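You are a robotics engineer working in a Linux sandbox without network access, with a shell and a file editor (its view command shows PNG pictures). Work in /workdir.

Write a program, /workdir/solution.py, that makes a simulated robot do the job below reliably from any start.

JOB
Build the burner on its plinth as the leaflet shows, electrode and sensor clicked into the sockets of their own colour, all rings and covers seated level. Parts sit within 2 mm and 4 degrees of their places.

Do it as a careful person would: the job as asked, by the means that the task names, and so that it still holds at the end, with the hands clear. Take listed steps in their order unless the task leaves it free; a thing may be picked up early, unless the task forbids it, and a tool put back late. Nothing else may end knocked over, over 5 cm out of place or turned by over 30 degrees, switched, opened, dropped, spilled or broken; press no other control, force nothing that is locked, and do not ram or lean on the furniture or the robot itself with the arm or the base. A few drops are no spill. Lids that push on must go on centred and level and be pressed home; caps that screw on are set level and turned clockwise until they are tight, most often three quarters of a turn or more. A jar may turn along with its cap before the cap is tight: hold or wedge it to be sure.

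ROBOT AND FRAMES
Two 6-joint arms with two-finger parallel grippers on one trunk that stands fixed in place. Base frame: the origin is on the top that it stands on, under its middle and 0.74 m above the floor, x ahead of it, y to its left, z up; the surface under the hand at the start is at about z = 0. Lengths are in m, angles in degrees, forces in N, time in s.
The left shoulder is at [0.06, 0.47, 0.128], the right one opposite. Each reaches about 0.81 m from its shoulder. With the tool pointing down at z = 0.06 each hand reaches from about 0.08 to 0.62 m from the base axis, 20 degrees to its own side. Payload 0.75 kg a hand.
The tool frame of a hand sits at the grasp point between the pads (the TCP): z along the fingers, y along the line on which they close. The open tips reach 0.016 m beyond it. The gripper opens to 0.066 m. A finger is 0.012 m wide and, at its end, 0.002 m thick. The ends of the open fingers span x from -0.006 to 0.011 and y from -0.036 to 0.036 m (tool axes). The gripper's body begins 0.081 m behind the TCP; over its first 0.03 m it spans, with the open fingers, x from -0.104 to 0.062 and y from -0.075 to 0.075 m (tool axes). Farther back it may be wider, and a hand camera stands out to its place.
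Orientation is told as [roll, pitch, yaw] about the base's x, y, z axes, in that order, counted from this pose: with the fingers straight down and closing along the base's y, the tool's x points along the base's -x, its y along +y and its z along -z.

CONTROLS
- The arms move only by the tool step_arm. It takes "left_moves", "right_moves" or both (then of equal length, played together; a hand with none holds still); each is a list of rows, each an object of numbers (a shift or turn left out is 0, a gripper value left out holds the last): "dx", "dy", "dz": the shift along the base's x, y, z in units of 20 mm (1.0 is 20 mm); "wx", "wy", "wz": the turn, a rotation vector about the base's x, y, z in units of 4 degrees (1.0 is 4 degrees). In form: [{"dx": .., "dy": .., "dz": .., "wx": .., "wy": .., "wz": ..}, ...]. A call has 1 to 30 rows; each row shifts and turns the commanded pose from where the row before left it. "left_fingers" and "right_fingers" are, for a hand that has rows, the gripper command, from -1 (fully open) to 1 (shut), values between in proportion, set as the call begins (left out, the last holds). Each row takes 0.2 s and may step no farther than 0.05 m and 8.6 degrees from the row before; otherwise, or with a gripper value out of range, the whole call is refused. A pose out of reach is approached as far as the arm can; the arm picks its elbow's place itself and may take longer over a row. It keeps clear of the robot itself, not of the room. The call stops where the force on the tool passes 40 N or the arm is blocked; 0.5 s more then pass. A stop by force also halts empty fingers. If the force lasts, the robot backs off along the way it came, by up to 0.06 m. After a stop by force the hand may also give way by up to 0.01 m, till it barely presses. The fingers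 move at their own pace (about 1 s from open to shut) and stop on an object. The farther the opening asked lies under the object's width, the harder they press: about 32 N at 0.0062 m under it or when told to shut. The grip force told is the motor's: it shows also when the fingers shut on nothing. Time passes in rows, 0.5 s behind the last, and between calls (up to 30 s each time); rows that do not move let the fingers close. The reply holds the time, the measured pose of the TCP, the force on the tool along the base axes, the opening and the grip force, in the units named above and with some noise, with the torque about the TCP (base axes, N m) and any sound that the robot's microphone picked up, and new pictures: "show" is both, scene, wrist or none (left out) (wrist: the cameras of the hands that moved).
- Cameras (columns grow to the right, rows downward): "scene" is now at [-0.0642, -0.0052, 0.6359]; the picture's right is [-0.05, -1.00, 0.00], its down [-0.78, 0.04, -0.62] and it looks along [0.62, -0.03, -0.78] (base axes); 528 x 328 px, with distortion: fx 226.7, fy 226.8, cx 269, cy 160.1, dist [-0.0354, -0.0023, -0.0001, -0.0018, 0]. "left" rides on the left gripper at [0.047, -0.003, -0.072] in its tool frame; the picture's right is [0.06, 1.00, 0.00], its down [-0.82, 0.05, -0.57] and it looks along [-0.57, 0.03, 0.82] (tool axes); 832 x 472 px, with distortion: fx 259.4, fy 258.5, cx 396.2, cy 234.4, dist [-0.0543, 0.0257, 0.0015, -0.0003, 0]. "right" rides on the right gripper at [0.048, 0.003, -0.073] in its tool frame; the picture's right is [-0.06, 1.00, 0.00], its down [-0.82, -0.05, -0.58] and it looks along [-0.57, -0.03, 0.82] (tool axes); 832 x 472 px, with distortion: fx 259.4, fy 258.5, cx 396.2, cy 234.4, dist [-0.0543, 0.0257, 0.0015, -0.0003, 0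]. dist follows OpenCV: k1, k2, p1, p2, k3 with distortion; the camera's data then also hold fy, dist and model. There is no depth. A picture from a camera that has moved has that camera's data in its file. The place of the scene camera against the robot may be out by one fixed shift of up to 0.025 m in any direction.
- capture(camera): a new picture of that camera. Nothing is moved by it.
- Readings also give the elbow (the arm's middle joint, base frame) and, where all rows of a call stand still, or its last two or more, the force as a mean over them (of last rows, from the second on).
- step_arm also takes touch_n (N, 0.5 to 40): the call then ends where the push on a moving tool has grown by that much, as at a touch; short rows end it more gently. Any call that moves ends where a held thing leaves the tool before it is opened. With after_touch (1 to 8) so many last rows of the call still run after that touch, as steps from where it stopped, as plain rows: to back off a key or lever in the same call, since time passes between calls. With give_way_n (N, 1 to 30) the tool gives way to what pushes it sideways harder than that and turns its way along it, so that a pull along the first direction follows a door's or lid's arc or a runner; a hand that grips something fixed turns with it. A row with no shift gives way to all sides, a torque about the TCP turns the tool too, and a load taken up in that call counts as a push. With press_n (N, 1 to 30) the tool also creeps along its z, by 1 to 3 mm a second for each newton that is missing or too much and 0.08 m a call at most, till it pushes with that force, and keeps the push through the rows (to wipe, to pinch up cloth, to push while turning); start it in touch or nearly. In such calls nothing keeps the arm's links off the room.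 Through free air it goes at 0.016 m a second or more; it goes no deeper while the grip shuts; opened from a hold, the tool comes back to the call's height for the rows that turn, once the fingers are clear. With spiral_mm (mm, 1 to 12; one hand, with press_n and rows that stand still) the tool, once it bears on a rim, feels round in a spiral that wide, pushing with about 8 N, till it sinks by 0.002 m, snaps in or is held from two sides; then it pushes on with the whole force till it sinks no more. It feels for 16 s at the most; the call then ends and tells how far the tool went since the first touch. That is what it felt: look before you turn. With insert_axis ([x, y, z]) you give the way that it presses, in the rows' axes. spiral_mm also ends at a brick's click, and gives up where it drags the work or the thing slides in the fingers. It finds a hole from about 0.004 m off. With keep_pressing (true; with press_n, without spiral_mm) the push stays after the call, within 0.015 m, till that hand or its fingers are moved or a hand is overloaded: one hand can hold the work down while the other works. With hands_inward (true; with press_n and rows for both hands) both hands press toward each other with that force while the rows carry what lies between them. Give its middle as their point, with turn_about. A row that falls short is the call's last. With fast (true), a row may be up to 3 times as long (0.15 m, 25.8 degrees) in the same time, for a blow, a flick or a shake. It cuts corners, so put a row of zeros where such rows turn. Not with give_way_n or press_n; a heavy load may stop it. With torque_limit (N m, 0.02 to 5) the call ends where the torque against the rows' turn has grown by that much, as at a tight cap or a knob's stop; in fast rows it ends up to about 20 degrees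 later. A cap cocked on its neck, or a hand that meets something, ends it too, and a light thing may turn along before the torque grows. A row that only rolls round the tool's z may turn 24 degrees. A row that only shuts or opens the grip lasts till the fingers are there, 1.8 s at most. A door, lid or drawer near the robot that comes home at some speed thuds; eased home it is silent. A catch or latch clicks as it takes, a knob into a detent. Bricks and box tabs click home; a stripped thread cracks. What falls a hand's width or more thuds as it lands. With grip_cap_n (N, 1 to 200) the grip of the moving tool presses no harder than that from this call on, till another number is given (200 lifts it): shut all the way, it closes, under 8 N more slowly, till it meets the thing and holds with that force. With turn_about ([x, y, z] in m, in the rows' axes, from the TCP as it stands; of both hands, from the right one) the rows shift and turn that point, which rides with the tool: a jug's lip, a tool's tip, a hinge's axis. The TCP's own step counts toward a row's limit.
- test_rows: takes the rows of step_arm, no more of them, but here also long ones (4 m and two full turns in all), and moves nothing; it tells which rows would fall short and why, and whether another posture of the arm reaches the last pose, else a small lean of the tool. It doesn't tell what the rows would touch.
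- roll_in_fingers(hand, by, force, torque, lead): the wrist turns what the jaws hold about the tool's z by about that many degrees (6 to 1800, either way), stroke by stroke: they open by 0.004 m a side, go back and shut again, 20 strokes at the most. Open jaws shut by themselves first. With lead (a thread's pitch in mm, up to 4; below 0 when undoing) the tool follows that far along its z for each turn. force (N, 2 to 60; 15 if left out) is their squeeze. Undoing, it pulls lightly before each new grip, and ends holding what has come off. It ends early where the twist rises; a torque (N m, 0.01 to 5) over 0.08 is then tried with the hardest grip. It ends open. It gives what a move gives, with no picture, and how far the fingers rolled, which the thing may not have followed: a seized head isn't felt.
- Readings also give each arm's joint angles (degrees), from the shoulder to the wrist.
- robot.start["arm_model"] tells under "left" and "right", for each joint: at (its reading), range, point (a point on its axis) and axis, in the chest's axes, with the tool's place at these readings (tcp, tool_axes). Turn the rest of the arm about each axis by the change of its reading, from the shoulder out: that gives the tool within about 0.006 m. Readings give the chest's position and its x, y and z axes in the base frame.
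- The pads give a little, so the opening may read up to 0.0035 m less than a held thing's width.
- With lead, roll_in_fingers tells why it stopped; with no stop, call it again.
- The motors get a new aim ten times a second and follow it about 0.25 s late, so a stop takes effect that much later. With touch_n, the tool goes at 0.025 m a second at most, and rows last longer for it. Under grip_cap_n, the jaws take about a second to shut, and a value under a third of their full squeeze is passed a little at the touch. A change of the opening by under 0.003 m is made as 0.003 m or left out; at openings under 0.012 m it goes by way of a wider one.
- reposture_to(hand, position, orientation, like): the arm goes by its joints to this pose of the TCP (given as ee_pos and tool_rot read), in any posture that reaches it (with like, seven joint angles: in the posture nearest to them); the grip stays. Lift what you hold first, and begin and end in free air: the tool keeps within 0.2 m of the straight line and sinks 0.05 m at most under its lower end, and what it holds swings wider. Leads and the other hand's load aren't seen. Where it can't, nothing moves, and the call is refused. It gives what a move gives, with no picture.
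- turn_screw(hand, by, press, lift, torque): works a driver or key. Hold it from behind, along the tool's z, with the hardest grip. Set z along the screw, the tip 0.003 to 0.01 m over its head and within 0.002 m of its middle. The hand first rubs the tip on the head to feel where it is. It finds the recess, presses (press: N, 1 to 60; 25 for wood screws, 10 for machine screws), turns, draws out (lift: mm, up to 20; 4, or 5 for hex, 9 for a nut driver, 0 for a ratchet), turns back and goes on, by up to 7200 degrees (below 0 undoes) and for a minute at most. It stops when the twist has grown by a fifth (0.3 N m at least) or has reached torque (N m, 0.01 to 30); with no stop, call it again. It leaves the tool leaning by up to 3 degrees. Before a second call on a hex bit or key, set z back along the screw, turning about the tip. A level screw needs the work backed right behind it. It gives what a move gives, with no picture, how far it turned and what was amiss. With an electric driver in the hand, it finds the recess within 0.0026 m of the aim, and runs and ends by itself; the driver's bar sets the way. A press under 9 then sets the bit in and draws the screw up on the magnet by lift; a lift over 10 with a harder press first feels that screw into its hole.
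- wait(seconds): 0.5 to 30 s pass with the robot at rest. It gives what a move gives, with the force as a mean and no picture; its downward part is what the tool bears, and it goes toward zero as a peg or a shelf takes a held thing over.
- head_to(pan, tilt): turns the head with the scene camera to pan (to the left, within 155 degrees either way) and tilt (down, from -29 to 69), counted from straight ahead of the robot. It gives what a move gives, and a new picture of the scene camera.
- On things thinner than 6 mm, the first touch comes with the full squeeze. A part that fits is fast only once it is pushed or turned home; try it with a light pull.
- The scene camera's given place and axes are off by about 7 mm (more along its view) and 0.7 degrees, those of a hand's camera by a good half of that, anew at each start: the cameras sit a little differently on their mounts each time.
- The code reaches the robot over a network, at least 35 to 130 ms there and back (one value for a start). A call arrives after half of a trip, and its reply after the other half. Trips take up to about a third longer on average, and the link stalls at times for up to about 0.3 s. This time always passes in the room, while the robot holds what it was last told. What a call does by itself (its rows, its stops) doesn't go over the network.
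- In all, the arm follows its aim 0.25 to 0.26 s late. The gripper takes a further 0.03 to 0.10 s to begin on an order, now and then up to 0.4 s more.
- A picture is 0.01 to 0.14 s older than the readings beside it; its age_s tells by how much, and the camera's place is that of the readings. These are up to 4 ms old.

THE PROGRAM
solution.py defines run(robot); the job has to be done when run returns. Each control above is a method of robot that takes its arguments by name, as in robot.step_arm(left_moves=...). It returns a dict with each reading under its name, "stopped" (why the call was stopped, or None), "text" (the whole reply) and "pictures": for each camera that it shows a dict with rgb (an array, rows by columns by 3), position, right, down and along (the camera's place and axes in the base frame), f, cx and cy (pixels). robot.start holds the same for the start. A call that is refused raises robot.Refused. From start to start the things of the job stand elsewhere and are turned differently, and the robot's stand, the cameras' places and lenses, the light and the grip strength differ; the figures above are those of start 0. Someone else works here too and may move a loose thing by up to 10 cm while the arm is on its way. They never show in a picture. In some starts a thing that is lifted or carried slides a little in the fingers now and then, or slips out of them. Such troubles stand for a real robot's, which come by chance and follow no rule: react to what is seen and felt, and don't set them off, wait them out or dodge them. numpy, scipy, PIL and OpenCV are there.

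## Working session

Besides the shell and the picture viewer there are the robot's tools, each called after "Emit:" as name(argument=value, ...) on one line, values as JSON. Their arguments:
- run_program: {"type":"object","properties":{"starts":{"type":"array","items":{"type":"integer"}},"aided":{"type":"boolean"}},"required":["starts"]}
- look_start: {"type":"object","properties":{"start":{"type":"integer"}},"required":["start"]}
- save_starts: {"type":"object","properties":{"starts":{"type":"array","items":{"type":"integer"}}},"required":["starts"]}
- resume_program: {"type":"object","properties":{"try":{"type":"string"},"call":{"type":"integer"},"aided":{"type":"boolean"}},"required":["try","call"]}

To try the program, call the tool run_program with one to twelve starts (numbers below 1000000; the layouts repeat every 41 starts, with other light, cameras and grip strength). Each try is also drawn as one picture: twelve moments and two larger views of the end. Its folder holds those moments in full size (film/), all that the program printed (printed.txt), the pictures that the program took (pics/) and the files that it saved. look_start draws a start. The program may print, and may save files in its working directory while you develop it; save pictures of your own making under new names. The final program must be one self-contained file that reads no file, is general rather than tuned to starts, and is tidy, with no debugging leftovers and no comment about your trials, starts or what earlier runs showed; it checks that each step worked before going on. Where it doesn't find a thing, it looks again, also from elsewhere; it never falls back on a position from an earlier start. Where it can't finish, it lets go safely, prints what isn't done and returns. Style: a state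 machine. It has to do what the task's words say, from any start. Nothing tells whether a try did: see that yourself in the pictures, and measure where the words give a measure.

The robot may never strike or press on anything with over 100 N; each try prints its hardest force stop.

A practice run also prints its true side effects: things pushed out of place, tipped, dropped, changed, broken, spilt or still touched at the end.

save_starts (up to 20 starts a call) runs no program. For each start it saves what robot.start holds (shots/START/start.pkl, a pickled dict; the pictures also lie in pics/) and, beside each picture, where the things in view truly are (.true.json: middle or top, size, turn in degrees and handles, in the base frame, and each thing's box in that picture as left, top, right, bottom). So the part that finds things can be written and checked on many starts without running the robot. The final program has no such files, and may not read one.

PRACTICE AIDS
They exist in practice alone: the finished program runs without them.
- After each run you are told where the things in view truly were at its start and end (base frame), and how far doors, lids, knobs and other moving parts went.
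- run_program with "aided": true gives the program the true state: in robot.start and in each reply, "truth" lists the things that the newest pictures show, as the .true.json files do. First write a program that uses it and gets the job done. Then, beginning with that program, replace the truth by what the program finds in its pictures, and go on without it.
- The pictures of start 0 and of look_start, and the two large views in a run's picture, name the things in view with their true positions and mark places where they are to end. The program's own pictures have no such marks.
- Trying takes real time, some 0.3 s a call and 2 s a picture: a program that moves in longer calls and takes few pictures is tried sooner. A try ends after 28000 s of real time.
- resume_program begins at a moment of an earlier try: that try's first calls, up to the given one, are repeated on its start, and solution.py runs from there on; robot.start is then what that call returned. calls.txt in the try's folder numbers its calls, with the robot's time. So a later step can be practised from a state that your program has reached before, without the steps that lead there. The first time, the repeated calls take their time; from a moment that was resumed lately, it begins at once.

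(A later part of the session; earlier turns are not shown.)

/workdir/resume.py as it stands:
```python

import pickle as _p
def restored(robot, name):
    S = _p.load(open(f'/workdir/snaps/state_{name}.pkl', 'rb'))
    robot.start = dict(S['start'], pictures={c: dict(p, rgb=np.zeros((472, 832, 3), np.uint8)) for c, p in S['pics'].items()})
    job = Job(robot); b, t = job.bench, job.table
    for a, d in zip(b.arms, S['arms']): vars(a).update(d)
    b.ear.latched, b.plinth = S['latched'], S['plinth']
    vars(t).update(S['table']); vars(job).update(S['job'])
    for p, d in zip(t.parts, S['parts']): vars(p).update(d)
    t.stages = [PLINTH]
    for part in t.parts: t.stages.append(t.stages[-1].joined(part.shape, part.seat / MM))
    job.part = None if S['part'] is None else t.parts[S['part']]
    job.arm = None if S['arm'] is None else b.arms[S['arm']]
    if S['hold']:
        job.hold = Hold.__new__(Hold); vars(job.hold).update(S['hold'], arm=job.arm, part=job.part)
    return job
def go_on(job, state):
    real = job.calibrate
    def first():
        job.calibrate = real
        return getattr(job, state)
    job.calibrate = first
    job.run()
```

Emit:
run_program(starts=[71,72,74,75,76,77,78,79,81,82,83,84])

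```text
start 71: the program ran to its end; ended at 1240 s after 695 calls; force stops 1, the hardest at 44 N; side effects: none; picture: runs/030_start71/film.png
truly, at the start (base frame, m): burner plinth middle [0.3, -0.02, 0.023], turned -90.0 degrees; mixing tube middle [0.148, -0.03, 0.017], turned 108.0 degrees; spoked burner head middle [0.22, 0.185, 0.023], turned 166.0 degrees; brass flame ring middle [0.279, 0.402, 0.019], turned -41.0 degrees; black cover ring middle [0.357, -0.267, 0.019], turned 171.0 degrees; small brass crown middle [0.254, -0.441, 0.022], turned 11.0 degrees; small black cover middle [0.159, -0.271, 0.01], turned -15.0 degrees; spark electrode middle [0.427, -0.405, 0.036], turned -91.0 degrees; flame sensor middle [0.366, -0.404, 0.036], turned -91.0 degrees; burner ring board middle [0.332, 0.257, 0.006], turned -89.0 degrees; burner parts board middle [0.333, -0.318, 0.012], turned -91.0 degrees; teal t-shirt middle [0.246, -0.648, 0.022], its own corners (two of the hem, then the upper outer ends) [[0.269, -0.698, 0.003], [0.24, -0.644, 0.002], [0.307, -0.615, 0.001], [0.131, -0.692, 0.001]], the middle of its top edge [0.21, -0.603, 0.002], 22% lying open
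truly, at the end (base frame, m): burner plinth middle [0.302, -0.018, 0.023], turned -90.0 degrees; mixing tube middle [0.059, -0.028, 0.013], turned 39.0 degrees; spoked burner head middle [0.22, 0.185, 0.023], turned 166.0 degrees; brass flame ring middle [0.279, 0.402, 0.019], turned -41.0 degrees; black cover ring middle [0.355, -0.267, 0.019], turned 171.0 degrees; small brass crown middle [0.251, -0.441, 0.022], turned 11.0 degrees; small black cover middle [0.158, -0.271, 0.01], turned -15.0 degrees; spark electrode middle [0.302, 0.015, 0.056], turned -27.0 degrees; flame sensor middle [0.335, -0.017, 0.056], turned -108.0 degrees; burner parts board middle [0.331, -0.319, 0.012], turned -91.0 degrees; burner ring board middle [0.332, 0.257, 0.006], turned -89.0 degrees; teal t-shirt middle [0.246, -0.648, 0.022], its own corners (two of the hem, then the upper outer ends) [[0.269, -0.698, 0.003], [0.24, -0.644, 0.002], [0.307, -0.615, 0.001], [0.131, -0.692, 0.001]], the middle of its top edge [0.21, -0.603, 0.002], 22% lying open
spark electrode: it is not between the fingers
flame sensor: it is not between the fingers
mixing tube: it is not between the fingers
mixing tube: it is not where it was seen
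mixing tube: it is not where it was seen
mixing tube: it is not where it was seen
mixing tube: it is not where it was seen
mixing tube: it is not where it was seen
mixing tube: it is not where it was seen
mixing tube: it is not where it was seen
mixing tube: it is not where it was seen
mixing tube: it is not where it was seen
mixing tube: the arm was stopped on its way
Not done: mixing tube, spoked head, brass ring, black ring, brass crown, black cover

start 72: the program ran to its end; ended at 941 s after 486 calls; force stops 0; side effects: none; picture: runs/030_start72/film.png
truly, at the start (base frame, m): burner plinth middle [0.302, -0.012, 0.023], turned -93.0 degrees; mixing tube middle [0.16, 0.112, 0.017], turned 13.0 degrees; spoked burner head middle [0.41, 0.2, 0.023], turned -50.0 degrees; brass flame ring middle [0.367, 0.368, 0.019], turned -85.0 degrees; black cover ring middle [0.393, -0.266, 0.019], turned -20.0 degrees; small brass crown middle [0.317, -0.394, 0.022], turned -91.0 degrees; small black cover middle [0.214, -0.234, 0.02], turned 23.0 degrees; spark electrode middle [0.428, -0.381, 0.036], turned -91.0 degrees; flame sensor middle [0.368, -0.38, 0.036], turned -91.0 degrees; burner leaflet middle [0.608, 0.101, 0.133], turned -90.0 degrees; burner parts board middle [0.335, -0.294, 0.012], turned -91.0 degrees; burner ring board middle [0.34, 0.26, 0.006], turned -90.0 degrees; teal t-shirt middle [0.245, -0.648, 0.022], its own corners (two of the hem, then the upper outer ends) [[0.268, -0.699, 0.003], [0.239, -0.644, 0.002], [0.307, -0.616, 0.001], [0.13, -0.692, 0.001]], the middle of its top edge [0.21, -0.603, 0.002], 22% lying open
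truly, at the end (base frame, m): burner plinth middle [0.36, -0.017, 0.023], turned -93.0 degrees; mixing tube middle [0.16, 0.112, 0.017], turned 13.0 degrees; spoked burner head middle [0.41, 0.2, 0.023], turned -50.0 degrees; brass flame ring middle [0.367, 0.368, 0.019], turned -85.0 degrees; black cover ring middle [0.394, -0.266, 0.019], turned -20.0 degrees; small brass crown middle [0.317, -0.393, 0.022], turned -91.0 degrees; small black cover middle [0.214, -0.234, 0.02], turned 23.0 degrees; spark electrode middle [0.335, -0.007, 0.036], turned -39.0 degrees; flame sensor middle [0.368, -0.379, 0.036], turned -91.0 degrees; burner parts board middle [0.335, -0.294, 0.012], turned -91.0 degrees; burner ring board middle [0.34, 0.26, 0.006], turned -90.0 degrees; teal t-shirt middle [0.245, -0.648, 0.022], its own corners (two of the hem, then the upper outer ends) [[0.268, -0.699, 0.003], [0.239, -0.644, 0.002], [0.307, -0.616, 0.001], [0.13, -0.692, 0.001]], the middle of its top edge [0.21, -0.603, 0.002], 22% lying open
setting up: the left arm could not be trued on the plinth
spark electrode: it is not between the fingers
spark electrode: it is not where it was seen
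spark electrode: it is not where it was seen
spark electrode: it is not on its seat
spark electrode: it is not where it was seen
spark electrode: it is not where it was seen
spark electrode: it is not where it was seen
spark electrode: it is not where it was seen
spark electrode: it is not where it was seen
spark electrode: it is not where it was seen
Not done: spark electrode, flame sensor, mixing tube, spoked head, brass ring, black ring, brass crown, black cover, latching both pins

start 74: the program ran to its end; ended at 1026 s after 571 calls; force stops 0; side effects: none; picture: runs/030_start74/film.png
truly, at the start (base frame, m): burner plinth middle [0.327, -0.021, 0.023], turned 167.0 degrees; mixing tube middle [0.153, 0.128, 0.017], turned -31.0 degrees; spoked burner head middle [0.41, 0.2, 0.023], turned -50.0 degrees; brass flame ring middle [0.352, 0.409, 0.018], turned 174.0 degrees; black cover ring middle [0.38, -0.246, 0.019], turned 20.0 degrees; small brass crown middle [0.226, -0.426, 0.022], turned -118.0 degrees; small black cover middle [0.238, -0.271, 0.02], turned -144.0 degrees; spark electrode middle [0.435, -0.385, 0.036], turned -90.0 degrees; flame sensor middle [0.375, -0.385, 0.036], turned -90.0 degrees; burner leaflet middle [0.61, -0.032, 0.133], turned -90.0 degrees; burner ring board middle [0.34, 0.26, 0.006], turned -90.0 degrees; burner parts board middle [0.34, -0.3, 0.012], turned -90.0 degrees
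truly, at the end (base frame, m): burner plinth middle [0.327, -0.021, 0.023], turned 167.0 degrees; mixing tube middle [0.153, 0.128, 0.017], turned -31.0 degrees; spoked burner head middle [0.41, 0.2, 0.023], turned -50.0 degrees; brass flame ring middle [0.352, 0.409, 0.018], turned 174.0 degrees; black cover ring middle [0.379, -0.247, 0.019], turned 20.0 degrees; small brass crown middle [0.224, -0.426, 0.022], turned -118.0 degrees; small black cover middle [0.237, -0.271, 0.02], turned -144.0 degrees; spark electrode middle [0.359, -0.028, 0.056], turned -39.0 degrees; flame sensor middle [0.373, -0.379, 0.039], turned -106.0 degrees; burner parts board middle [0.339, -0.3, 0.012], turned -90.0 degrees; burner ring board middle [0.34, 0.26, 0.006], turned -90.0 degrees; teal t-shirt middle [0.246, -0.648, 0.022], its own corners (two of the hem, then the upper outer ends) [[0.269, -0.698, 0.003], [0.24, -0.644, 0.002], [0.307, -0.615, 0.001], [0.131, -0.692, 0.001]], the middle of its top edge [0.21, -0.603, 0.002], 22% lying open
spark electrode: it is not between the fingers
flame sensor: it is not between the fingers
flame sensor: it is not where it was seen
flame sensor: it is not where it was seen
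flame sensor: it is not where it was seen
flame sensor: it is not where it was seen
flame sensor: it is not where it was seen
flame sensor: it is not where it was seen
flame sensor: it is not where it was seen
flame sensor: it is not where it was seen
flame sensor: it is not where it was seen
flame sensor: it is not where it was seen
Not done: flame sensor, mixing tube, spoked head, brass ring, black ring, brass crown, black cover, latching both pins

start 75: the program ran to its end; ended at 876 s after 456 calls; force stops 0; side effects: none; picture: runs/030_start75/film.png
truly, at the start (base frame, m): burner plinth middle [0.3, -0.02, 0.023], turned -90.0 degrees; mixing tube middle [0.152, 0.089, 0.017], turned -50.0 degrees; spoked burner head middle [0.41, 0.2, 0.023], turned -50.0 degrees; brass flame ring middle [0.351, 0.407, 0.018], turned 146.0 degrees; black cover ring middle [0.38, -0.277, 0.019], turned -32.0 degrees; small brass crown middle [0.464, -0.467, 0.01], turned -81.0 degrees; small black cover middle [0.152, -0.268, 0.008], turned 161.0 degrees; spark electrode middle [0.435, -0.385, 0.036], turned -90.0 degrees; flame sensor middle [0.375, -0.385, 0.036], turned -90.0 degrees; burner parts board middle [0.34, -0.3, 0.012], turned -90.0 degrees; burner ring board middle [0.34, 0.26, 0.006], turned -90.0 degrees; burner leaflet middle [0.613, -0.036, 0.133], turned -89.0 degrees; teal t-shirt middle [0.245, -0.648, 0.022], its own corners (two of the hem, then the upper outer ends) [[0.268, -0.699, 0.003], [0.239, -0.644, 0.002], [0.307, -0.616, 0.001], [0.13, -0.692, 0.001]], the middle of its top edge [0.21, -0.603, 0.002], 22% lying open
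truly, at the end (base frame, m): burner plinth middle [0.3, -0.02, 0.023], turned -90.0 degrees; mixing tube middle [0.152, 0.089, 0.017], turned -50.0 degrees; spoked burner head middle [0.41, 0.2, 0.023], turned -50.0 degrees; brass flame ring middle [0.351, 0.407, 0.018], turned 146.0 degrees; black cover ring middle [0.38, -0.277, 0.019], turned -32.0 degrees; small brass crown middle [0.464, -0.467, 0.01], turned -81.0 degrees; small black cover middle [0.152, -0.268, 0.008], turned 161.0 degrees; spark electrode middle [0.414, -0.377, 0.028], turned -100.0 degrees; flame sensor middle [0.375, -0.385, 0.036], turned -90.0 degrees; burner parts board middle [0.34, -0.3, 0.012], turned -90.0 degrees; burner ring board middle [0.34, 0.26, 0.006], turned -90.0 degrees; teal t-shirt middle [0.245, -0.648, 0.022], its own corners (two of the hem, then the upper outer ends) [[0.268, -0.699, 0.003], [0.239, -0.644, 0.002], [0.307, -0.616, 0.001], [0.13, -0.692, 0.001]], the middle of its top edge [0.21, -0.603, 0.002], 22% lying open
spark electrode: it is not between the fingers
spark electrode: it is not where it was seen
spark electrode: it is not where it was seen
spark electrode: it is not where it was seen
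spark electrode: it is not where it was seen
spark electrode: it is not where it was seen
spark electrode: it is not where it was seen
spark electrode: it is not where it was seen
spark electrode: it is not where it was seen
spark electrode: it is not where it was seen
spark electrode: it is not where it was seen
Not done: spark electrode, flame sensor, mixing tube, spoked head, brass ring, black ring, brass crown, black cover, latching both pins

start 76: the program ran to its end; ended at 914 s after 470 calls; force stops 0; side effects: none; picture: runs/030_start76/film.png
truly, at the start (base frame, m): burner plinth middle [0.3, -0.02, 0.023], turned -90.0 degrees; mixing tube middle [0.161, 0.04, 0.017], turned -127.0 degrees; spoked burner head middle [0.41, 0.2, 0.023], turned -50.0 degrees; brass flame ring middle [0.3, 0.325, 0.019], turned -90.0 degrees; black cover ring middle [0.42, -0.24, 0.019], turned 99.0 degrees; small brass crown middle [0.313, -0.357, 0.022], turned -111.0 degrees; small black cover middle [0.284, -0.188, 0.02], turned -108.0 degrees; spark electrode middle [0.435, -0.385, 0.036], turned -90.0 degrees; flame sensor middle [0.375, -0.385, 0.036], turned -90.0 degrees; burner parts board middle [0.34, -0.3, 0.012], turned -90.0 degrees; burner ring board middle [0.34, 0.26, 0.006], turned -90.0 degrees; burner leaflet middle [0.615, 0.055, 0.133], turned -88.0 degrees
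truly, at the end (base frame, m): burner plinth middle [0.3, -0.037, 0.023], turned -94.0 degrees; mixing tube middle [0.161, 0.04, 0.017], turned -127.0 degrees; spoked burner head middle [0.41, 0.2, 0.023], turned -50.0 degrees; brass flame ring middle [0.3, 0.325, 0.019], turned -90.0 degrees; black cover ring middle [0.42, -0.24, 0.019], turned 99.0 degrees; small brass crown middle [0.313, -0.357, 0.022], turned -111.0 degrees; small black cover middle [0.284, -0.188, 0.02], turned -108.0 degrees; spark electrode middle [0.431, -0.389, 0.038], turned -74.0 degrees; flame sensor middle [0.375, -0.385, 0.036], turned -90.0 degrees; burner parts board middle [0.34, -0.3, 0.012], turned -90.0 degrees; burner ring board middle [0.34, 0.26, 0.006], turned -90.0 degrees; teal t-shirt middle [0.246, -0.648, 0.022], its own corners (two of the hem, then the upper outer ends) [[0.269, -0.698, 0.003], [0.24, -0.644, 0.002], [0.307, -0.615, 0.001], [0.131, -0.692, 0.001]], the middle of its top edge [0.21, -0.603, 0.002], 22% lying open
spark electrode: it is not between the fingers
spark electrode: the arm was stopped on its way
spark electrode: it is not where it was seen
spark electrode: it is not where it was seen
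spark electrode: it is not where it was seen
spark electrode: it is not where it was seen
spark electrode: it is not where it was seen
spark electrode: it is not where it was seen
spark electrode: it is not where it was seen
spark electrode: it is not where it was seen
spark electrode: it is not where it was seen
Not done: spark electrode, flame sensor, mixing tube, spoked head, brass ring, black ring, brass crown, black cover, latching both pins

start 77: the program ran to its end; ended at 915 s after 476 calls; force stops 0; side effects: none; picture: runs/030_start77/film.png
truly, at the start (base frame, m): burner plinth middle [0.3, -0.02, 0.023], turned -90.0 degrees; mixing tube middle [0.172, 0.128, 0.017], turned -82.0 degrees; spoked burner head middle [0.34, 0.19, 0.023], turned 79.0 degrees; brass flame ring middle [0.31, 0.423, 0.016], turned -107.0 degrees; black cover ring middle [0.391, -0.225, 0.019], turned -90.0 degrees; small brass crown middle [0.213, -0.402, 0.022], turned -173.0 degrees; small black cover middle [0.221, -0.241, 0.02], turned 0.0 degrees; spark electrode middle [0.42, -0.37, 0.036], turned -90.0 degrees; flame sensor middle [0.36, -0.37, 0.036], turned -90.0 degrees; burner parts board middle [0.326, -0.285, 0.012], turned -90.0 degrees; burner leaflet middle [0.612, -0.039, 0.133], turned -90.0 degrees; burner ring board middle [0.34, 0.26, 0.006], turned -90.0 degrees; teal t-shirt middle [0.246, -0.648, 0.022], its own corners (two of the hem, then the upper outer ends) [[0.269, -0.698, 0.003], [0.24, -0.644, 0.002], [0.307, -0.615, 0.001], [0.131, -0.692, 0.001]], the middle of its top edge [0.21, -0.603, 0.002], 22% lying open
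truly, at the end (base frame, m): burner plinth middle [0.3, -0.02, 0.023], turned -90.0 degrees; mixing tube middle [0.172, 0.128, 0.017], turned -82.0 degrees; spoked burner head middle [0.34, 0.19, 0.023], turned 79.0 degrees; brass flame ring middle [0.31, 0.423, 0.016], turned -107.0 degrees; black cover ring middle [0.391, -0.225, 0.019], turned -91.0 degrees; small brass crown middle [0.212, -0.402, 0.022], turned -173.0 degrees; small black cover middle [0.221, -0.241, 0.02], turned 0.0 degrees; spark electrode middle [0.312, -0.047, 0.043], turned -51.0 degrees; flame sensor middle [0.359, -0.37, 0.036], turned -91.0 degrees; burner parts board middle [0.325, -0.285, 0.012], turned -91.0 degrees; burner ring board middle [0.34, 0.26, 0.006], turned -90.0 degrees; teal t-shirt middle [0.246, -0.648, 0.022], its own corners (two of the hem, then the upper outer ends) [[0.269, -0.698, 0.003], [0.24, -0.644, 0.002], [0.307, -0.615, 0.001], [0.131, -0.692, 0.001]], the middle of its top edge [0.21, -0.603, 0.002], 22% lying open
spark electrode: it is not between the fingers
spark electrode: it is not where it was seen
spark electrode: it is not where it was seen
spark electrode: it is not where it was seen
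spark electrode: it is not where it was seen
spark electrode: it is not where it was seen
spark electrode: it is not between the fingers
spark electrode: it is not where it was seen
spark electrode: it is not where it was seen
spark electrode: it is not where it was seen
spark electrode: it is not where it was seen
Not done: spark electrode, flame sensor, mixing tube, spoked head, brass ring, black ring, brass crown, black cover, latching both pins

start 78: the program ran to its end; ended at 971 s after 503 calls; force stops 0; side effects: none; picture: runs/030_start78/film.png
truly, at the start (base frame, m): burner plinth middle [0.352, -0.021, 0.023], turned 80.0 degrees; mixing tube middle [0.228, 0.134, 0.029], turned -48.0 degrees; spoked burner head middle [0.41, 0.2, 0.023], turned -50.0 degrees; brass flame ring middle [0.329, 0.412, 0.018], turned 40.0 degrees; black cover ring middle [0.374, -0.24, 0.019], turned -13.0 degrees; small brass crown middle [0.321, -0.42, 0.022], turned 148.0 degrees; small black cover middle [0.214, -0.264, 0.02], turned -131.0 degrees; spark electrode middle [0.435, -0.385, 0.036], turned -90.0 degrees; flame sensor middle [0.375, -0.385, 0.036], turned -90.0 degrees; burner parts board middle [0.34, -0.3, 0.012], turned -90.0 degrees; burner leaflet middle [0.617, -0.045, 0.133], turned -90.0 degrees; burner ring board middle [0.34, 0.26, 0.006], turned -90.0 degrees; teal t-shirt middle [0.245, -0.648, 0.022], its own corners (two of the hem, then the upper outer ends) [[0.268, -0.699, 0.003], [0.239, -0.644, 0.002], [0.307, -0.616, 0.001], [0.13, -0.692, 0.001]], the middle of its top edge [0.21, -0.603, 0.002], 22% lying open
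truly, at the end (base frame, m): burner plinth middle [0.342, -0.002, 0.023], turned 94.0 degrees; mixing tube middle [0.228, 0.134, 0.029], turned -48.0 degrees; spoked burner head middle [0.41, 0.2, 0.023], turned -50.0 degrees; brass flame ring middle [0.329, 0.412, 0.018], turned 40.0 degrees; black cover ring middle [0.374, -0.24, 0.019], turned -14.0 degrees; small brass crown middle [0.32, -0.42, 0.022], turned 147.0 degrees; small black cover middle [0.213, -0.264, 0.02], turned -131.0 degrees; spark electrode middle [0.391, -0.142, 0.005], turned -120.0 degrees; flame sensor middle [0.374, -0.385, 0.036], turned -90.0 degrees; burner parts board middle [0.339, -0.3, 0.012], turned -90.0 degrees; burner ring board middle [0.34, 0.26, 0.006], turned -90.0 degrees; teal t-shirt middle [0.245, -0.648, 0.022], its own corners (two of the hem, then the upper outer ends) [[0.268, -0.699, 0.003], [0.239, -0.644, 0.002], [0.307, -0.616, 0.001], [0.13, -0.692, 0.001]], the middle of its top edge [0.21, -0.603, 0.002], 22% lying open
spark electrode: it is not between the fingers
spark electrode: it is not where it was seen
spark electrode: it is not where it was seen
spark electrode: it is not where it was seen
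spark electrode: the arm was stopped on its way
spark electrode: the arm was stopped on its way
spark electrode: it is not where it was seen
spark electrode: it is not where it was seen
spark electrode: the arm was stopped on its way
spark electrode: it is not where it was seen
spark electrode: it is not where it was seen
Not done: spark electrode, flame sensor, mixing tube, spoked head, brass ring, black ring, brass crown, black cover, latching both pins

start 79: the program ran to its end; ended at 925 s after 475 calls; force stops 0; side effects: none; picture: runs/030_start79/film.png
truly, at the start (base frame, m): burner plinth middle [0.3, -0.02, 0.023], turned -90.0 degrees; mixing tube middle [0.161, 0.135, 0.017], turned 134.0 degrees; spoked burner head middle [0.434, 0.23, 0.023], turned -89.0 degrees; brass flame ring middle [0.334, 0.402, 0.019], turned 8.0 degrees; black cover ring middle [0.377, -0.254, 0.019], turned 41.0 degrees; small brass crown middle [0.339, -0.481, 0.01], turned -127.0 degrees; small black cover middle [0.243, -0.228, 0.02], turned 160.0 degrees; spark electrode middle [0.435, -0.385, 0.036], turned -90.0 degrees; flame sensor middle [0.375, -0.385, 0.036], turned -90.0 degrees; burner parts board middle [0.34, -0.3, 0.012], turned -90.0 degrees; burner ring board middle [0.34, 0.26, 0.006], turned -90.0 degrees; burner leaflet middle [0.617, -0.019, 0.133], turned -91.0 degrees
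truly, at the end (base frame, m): burner plinth middle [0.3, -0.013, 0.023], turned -91.0 degrees; mixing tube middle [0.161, 0.135, 0.017], turned 134.0 degrees; spoked burner head middle [0.434, 0.23, 0.023], turned -89.0 degrees; brass flame ring middle [0.334, 0.402, 0.019], turned 8.0 degrees; black cover ring middle [0.377, -0.254, 0.019], turned 41.0 degrees; small brass crown middle [0.339, -0.481, 0.01], turned -127.0 degrees; small black cover middle [0.243, -0.228, 0.02], turned 160.0 degrees; spark electrode middle [0.44, -0.389, 0.038], turned -105.0 degrees; flame sensor middle [0.375, -0.385, 0.036], turned -90.0 degrees; burner parts board middle [0.34, -0.3, 0.012], turned -90.0 degrees; burner ring board middle [0.34, 0.26, 0.006], turned -90.0 degrees; teal t-shirt middle [0.246, -0.648, 0.022], its own corners (two of the hem, then the upper outer ends) [[0.269, -0.698, 0.003], [0.24, -0.644, 0.002], [0.307, -0.615, 0.001], [0.131, -0.692, 0.001]], the middle of its top edge [0.21, -0.603, 0.002], 22% lying open
spark electrode: it is not between the fingers
spark electrode: it is not where it was seen
spark electrode: it is not where it was seen
spark electrode: it is not where it was seen
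spark electrode: the arm was stopped on its way
spark electrode: it is not where it was seen
spark electrode: it was moved
spark electrode: it is not where it was seen
spark electrode: it is not where it was seen
spark electrode: it is not where it was seen
spark electrode: it is not where it was seen
Not done: spark electrode, flame sensor, mixing tube, spoked head, brass ring, black ring, brass crown, black cover, latching both pins

start 81: the program ran to its end; ended at 955 s after 494 calls; force stops 0; side effects: none; picture: runs/030_start81/film.png
truly, at the start (base frame, m): burner plinth middle [0.301, -0.007, 0.023], turned -93.0 degrees; mixing tube middle [0.242, 0.141, 0.029], turned 79.0 degrees; spoked burner head middle [0.378, 0.214, 0.023], turned -151.0 degrees; brass flame ring middle [0.307, 0.373, 0.019], turned -5.0 degrees; black cover ring middle [0.386, -0.23, 0.019], turned -26.0 degrees; small brass crown middle [0.189, -0.316, 0.022], turned 49.0 degrees; small black cover middle [0.218, -0.229, 0.02], turned 92.0 degrees; spark electrode middle [0.435, -0.385, 0.036], turned -90.0 degrees; flame sensor middle [0.375, -0.385, 0.036], turned -90.0 degrees; burner leaflet middle [0.605, -0.02, 0.133], turned -90.0 degrees; burner ring board middle [0.34, 0.26, 0.006], turned -90.0 degrees; burner parts board middle [0.34, -0.3, 0.012], turned -90.0 degrees
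truly, at the end (base frame, m): burner plinth middle [0.306, -0.003, 0.023], turned -90.0 degrees; mixing tube middle [0.242, 0.141, 0.029], turned 79.0 degrees; spoked burner head middle [0.378, 0.214, 0.023], turned -151.0 degrees; brass flame ring middle [0.307, 0.373, 0.019], turned -5.0 degrees; black cover ring middle [0.385, -0.23, 0.019], turned -27.0 degrees; small brass crown middle [0.188, -0.316, 0.022], turned 49.0 degrees; small black cover middle [0.217, -0.229, 0.02], turned 92.0 degrees; spark electrode middle [0.341, -0.138, 0.005], turned -144.0 degrees; flame sensor middle [0.373, -0.385, 0.036], turned -90.0 degrees; burner parts board middle [0.339, -0.3, 0.012], turned -90.0 degrees; burner ring board middle [0.34, 0.26, 0.006], turned -90.0 degrees; teal t-shirt middle [0.245, -0.648, 0.022], its own corners (two of the hem, then the upper outer ends) [[0.268, -0.699, 0.003], [0.239, -0.644, 0.002], [0.307, -0.616, 0.001], [0.13, -0.692, 0.001]], the middle of its top edge [0.21, -0.603, 0.002], 22% lying open
spark electrode: it is not between the fingers
spark electrode: it is not where it was seen
spark electrode: the arm was stopped on its way
spark electrode: it is not where it was seen
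spark electrode: it is not where it was seen
spark electrode: it is not where it was seen
spark electrode: the fingers do not get round it
spark electrode: it is not where it was seen
spark electrode: it is not where it was seen
spark electrode: it is not where it was seen
spark electrode: it is not where it was seen
Not done: spark electrode, flame sensor, mixing tube, spoked head, brass ring, black ring, brass crown, black cover, latching both pins

start 82: the program ran to its end; ended at 895 s after 459 calls; force stops 1, the hardest at 40 N; side effects: none; picture: runs/030_start82/film.png
truly, at the start (base frame, m): burner plinth middle [0.336, -0.033, 0.023], turned 89.0 degrees; mixing tube middle [0.157, 0.085, 0.017], turned 159.0 degrees; spoked burner head middle [0.471, 0.287, 0.023], turned -162.0 degrees; brass flame ring middle [0.305, 0.312, 0.019], turned 165.0 degrees; black cover ring middle [0.411, -0.289, 0.019], turned -169.0 degrees; small brass crown middle [0.374, -0.48, 0.01], turned -22.0 degrees; small black cover middle [0.25, -0.24, 0.02], turned -90.0 degrees; spark electrode middle [0.435, -0.385, 0.036], turned -90.0 degrees; flame sensor middle [0.375, -0.385, 0.036], turned -90.0 degrees; burner parts board middle [0.34, -0.3, 0.012], turned -90.0 degrees; burner ring board middle [0.34, 0.26, 0.006], turned -90.0 degrees; burner leaflet middle [0.605, -0.02, 0.133], turned -90.0 degrees; teal t-shirt middle [0.245, -0.648, 0.022], its own corners (two of the hem, then the upper outer ends) [[0.268, -0.699, 0.003], [0.239, -0.644, 0.002], [0.307, -0.616, 0.001], [0.13, -0.692, 0.001]], the middle of its top edge [0.21, -0.603, 0.002], 22% lying open
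truly, at the end (base frame, m): burner plinth middle [0.337, -0.029, 0.023], turned 87.0 degrees; mixing tube middle [0.157, 0.085, 0.017], turned 159.0 degrees; spoked burner head middle [0.471, 0.287, 0.023], turned -162.0 degrees; brass flame ring middle [0.305, 0.312, 0.019], turned 165.0 degrees; black cover ring middle [0.411, -0.289, 0.019], turned -169.0 degrees; small brass crown middle [0.374, -0.48, 0.01], turned -22.0 degrees; small black cover middle [0.25, -0.24, 0.02], turned -90.0 degrees; spark electrode middle [0.432, -0.41, 0.021], turned 52.0 degrees; flame sensor middle [0.375, -0.385, 0.036], turned -90.0 degrees; burner parts board middle [0.34, -0.3, 0.012], turned -90.0 degrees; burner ring board middle [0.34, 0.26, 0.006], turned -90.0 degrees; teal t-shirt middle [0.245, -0.648, 0.022], its own corners (two of the hem, then the upper outer ends) [[0.268, -0.699, 0.003], [0.239, -0.644, 0.002], [0.307, -0.616, 0.001], [0.13, -0.692, 0.001]], the middle of its top edge [0.21, -0.603, 0.002], 22% lying open
spark electrode: it is not between the fingers
spark electrode: it is not where it was seen
spark electrode: it is not where it was seen
spark electrode: it is not where it was seen
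spark electrode: it is not where it was seen
spark electrode: it is not where it was seen
spark electrode: it is not where it was seen
spark electrode: it is not where it was seen
spark electrode: it is not where it was seen
spark electrode: the arm was stopped on its way
spark electrode: it is not where it was seen
Not done: spark electrode, flame sensor, mixing tube, spoked head, brass ring, black ring, brass crown, black cover, latching both pins

start 83: the program ran to its end; ended at 1234 s after 679 calls; force stops 0; side effects: none; picture: runs/030_start83/film.png
truly, at the start (base frame, m): burner plinth middle [0.304, -0.017, 0.023], turned -87.0 degrees; mixing tube middle [0.15, 0.156, 0.017], turned -51.0 degrees; spoked burner head middle [0.394, 0.203, 0.023], turned -50.0 degrees; brass flame ring middle [0.317, 0.382, 0.019], turned -64.0 degrees; black cover ring middle [0.413, -0.248, 0.019], turned -95.0 degrees; small brass crown middle [0.214, -0.425, 0.022], turned -166.0 degrees; small black cover middle [0.294, -0.202, 0.02], turned 146.0 degrees; spark electrode middle [0.435, -0.385, 0.036], turned -90.0 degrees; flame sensor middle [0.375, -0.385, 0.036], turned -90.0 degrees; burner ring board middle [0.325, 0.263, 0.006], turned -90.0 degrees; burner leaflet middle [0.612, -0.033, 0.133], turned -91.0 degrees; burner parts board middle [0.34, -0.3, 0.012], turned -90.0 degrees
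truly, at the end (base frame, m): burner plinth middle [0.304, -0.017, 0.023], turned -87.0 degrees; mixing tube middle [0.192, 0.101, 0.014], turned -118.0 degrees; spoked burner head middle [0.394, 0.203, 0.023], turned -50.0 degrees; brass flame ring middle [0.317, 0.382, 0.019], turned -64.0 degrees; black cover ring middle [0.413, -0.249, 0.019], turned -95.0 degrees; small brass crown middle [0.213, -0.425, 0.022], turned -167.0 degrees; small black cover middle [0.294, -0.202, 0.02], turned 146.0 degrees; spark electrode middle [0.302, 0.016, 0.056], turned 3.0 degrees; flame sensor middle [0.337, -0.015, 0.056], turned -83.0 degrees; burner parts board middle [0.34, -0.3, 0.012], turned -90.0 degrees; burner ring board middle [0.325, 0.263, 0.006], turned -90.0 degrees; teal t-shirt middle [0.245, -0.648, 0.022], its own corners (two of the hem, then the upper outer ends) [[0.268, -0.699, 0.003], [0.239, -0.644, 0.002], [0.307, -0.616, 0.001], [0.13, -0.692, 0.001]], the middle of its top edge [0.21, -0.603, 0.002], 22% lying open
spark electrode: it is not between the fingers
flame sensor: it is not between the fingers
mixing tube: it is not between the fingers
mixing tube: it is not where it was seen
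mixing tube: it is not where it was seen
mixing tube: it is not where it was seen
mixing tube: it is not where it was seen
mixing tube: it is not where it was seen
mixing tube: it is not where it was seen
mixing tube: it is not where it was seen
mixing tube: it is not where it was seen
mixing tube: it is not where it was seen
mixing tube: it is not where it was seen
Not done: mixing tube, spoked head, brass ring, black ring, brass crown, black cover

start 84: the program ran to its end; ended at 876 s after 458 calls; force stops 0; side effects: none; picture: runs/030_start84/film.png
truly, at the start (base frame, m): burner plinth middle [0.372, -0.025, 0.023], turned -89.0 degrees; mixing tube middle [0.193, 0.125, 0.029], turned -134.0 degrees; spoked burner head middle [0.363, 0.208, 0.023], turned -111.0 degrees; brass flame ring middle [0.3, 0.408, 0.018], turned -119.0 degrees; black cover ring middle [0.388, -0.229, 0.019], turned -109.0 degrees; small brass crown middle [0.383, -0.47, 0.01], turned -159.0 degrees; small black cover middle [0.233, -0.223, 0.02], turned 48.0 degrees; spark electrode middle [0.435, -0.385, 0.036], turned -90.0 degrees; flame sensor middle [0.375, -0.385, 0.036], turned -90.0 degrees; burner parts board middle [0.34, -0.3, 0.012], turned -90.0 degrees; burner ring board middle [0.34, 0.26, 0.006], turned -90.0 degrees; burner leaflet middle [0.619, 0.005, 0.133], turned -89.0 degrees
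truly, at the end (base frame, m): burner plinth middle [0.372, -0.025, 0.023], turned -89.0 degrees; mixing tube middle [0.193, 0.125, 0.029], turned -134.0 degrees; spoked burner head middle [0.363, 0.208, 0.023], turned -111.0 degrees; brass flame ring middle [0.3, 0.408, 0.018], turned -119.0 degrees; black cover ring middle [0.388, -0.229, 0.019], turned -109.0 degrees; small brass crown middle [0.383, -0.47, 0.01], turned -159.0 degrees; small black cover middle [0.233, -0.223, 0.02], turned 48.0 degrees; spark electrode middle [0.362, -0.111, 0.036], turned -113.0 degrees; flame sensor middle [0.375, -0.385, 0.036], turned -90.0 degrees; burner parts board middle [0.34, -0.3, 0.012], turned -90.0 degrees; burner ring board middle [0.34, 0.26, 0.006], turned -90.0 degrees; teal t-shirt middle [0.245, -0.648, 0.022], its own corners (two of the hem, then the upper outer ends) [[0.268, -0.699, 0.003], [0.239, -0.644, 0.002], [0.307, -0.616, 0.001], [0.13, -0.692, 0.001]], the middle of its top edge [0.21, -0.603, 0.002], 22% lying open
spark electrode: it is not between the fingers
spark electrode: it is not where it was seen
spark electrode: it is not where it was seen
spark electrode: it is not where it was seen
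spark electrode: it is not where it was seen
spark electrode: it is not where it was seen
spark electrode: it is not where it was seen
spark electrode: it is not where it was seen
spark electrode: it is not where it was seen
spark electrode: it is not where it was seen
spark electrode: it is not where it was seen
Not done: spark electrode, flame sensor, mixing tube, spoked head, brass ring, black ring, brass crown, black cover, latching both pins
```

```bash
cd /workdir; ls; wc -l src/*.py; cat build.py
```

```text
an1.py
an2.py
an3.py
an4.py
an5.py
an6.py
an7.py
an8.py
an9.py
armx.py
ba.py
base.py
build.py
c_parts_old.py
cal
cal35.pkl
dv.py
ed.py
ex1.py
ex10.py
ex11.py
ex12.py
ex13.py
ex14.py
ex15.py
ex16.py
ex17.py
ex2.py
ex3.py
ex4.py
ex5.py
ex6.py
ex7.py
ex8.py
ex9.py
fing.pkl
g_c.py
g_f.py
g_f2.py
g_p.py
g_pl.py
g_pl2.py
geo.py
harness.py
hv.py
kin.py
lg.py
mon.txt
mont.py
nt.sh
o1.txt
o2.txt
p1.py
p2.py
p3.py
p4.py
p5.py
p6.py
p7.py
p8.py
pics
pl.pkl
pl2.pkl
plot.py
replay.py
resume.py
runs
sh.py
shots
snap.py
snaps
solution.py
src
src_v15
src_v18
src_v20
src_v23
src_v25
src_v27
st.py
st2.py
st3.py
start0
survey.py
t1.py
t10.py
t11.py
t12.py
t13.py
t14.py
t15.py
t16.py
t17.py
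t18.py
t19.py
t2.py
t20.py
t21.py
t22.py
t23.py
t24.py
t25.py
t26.py
t27.py
t28.py
t29.py
t3.py
t30.py
t31.py
t32.py
t33.py
t34.py
t35.py
t36.py
t37.py
t38.py
t39.py
t4.py
t40.py
t41.py
t42.py
t43.py
t44.py
t45.py
t46.py
t47.py
t48.py
t5.py
t50.py
t51.py
t52.py
t53.py
t54.py
t55.py
t56.py
t57.py
t6.py
t7.py
t8.py
t9.py
tile.py
v
   94 src/a_math.py
   94 src/b_shape.py
   60 src/c_parts.py
  277 src/d_view.py
  339 src/e_arm.py
  173 src/f_bench.py
  123 src/g_part.py
  165 src/h_table.py
   99 src/i_plan.py
  406 src/j_job.py
 1830 total
# build.py dev [extra.py] [run call] | final
import sys,glob,re
src=''.join(open(f).read() for f in sorted(glob.glob('/workdir/src/*.py')))
if sys.argv[1]=='final':
    src=''.join(l for l in src.splitlines(True) if not l.strip().startswith('trace'))
    assert 'trace' not in src
else:
    a=sys.argv[2:]
    if a and a[0].endswith('.py'): src+='\n'+open('/workdir/resume.py').read()+open(a.pop(0)).read()
    src+='\nRESUME = %r\n'%((glob.glob(f'/workdir/runs/{a[0]}*')[0]+'/log.pkl',int(a[1])) if a else None,)
    src+=open('/workdir/harness.py').read()
compile(src,'solution.py','exec');open('/workdir/solution.py','w').write(src);print(len(src.splitlines()),'lines')
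```

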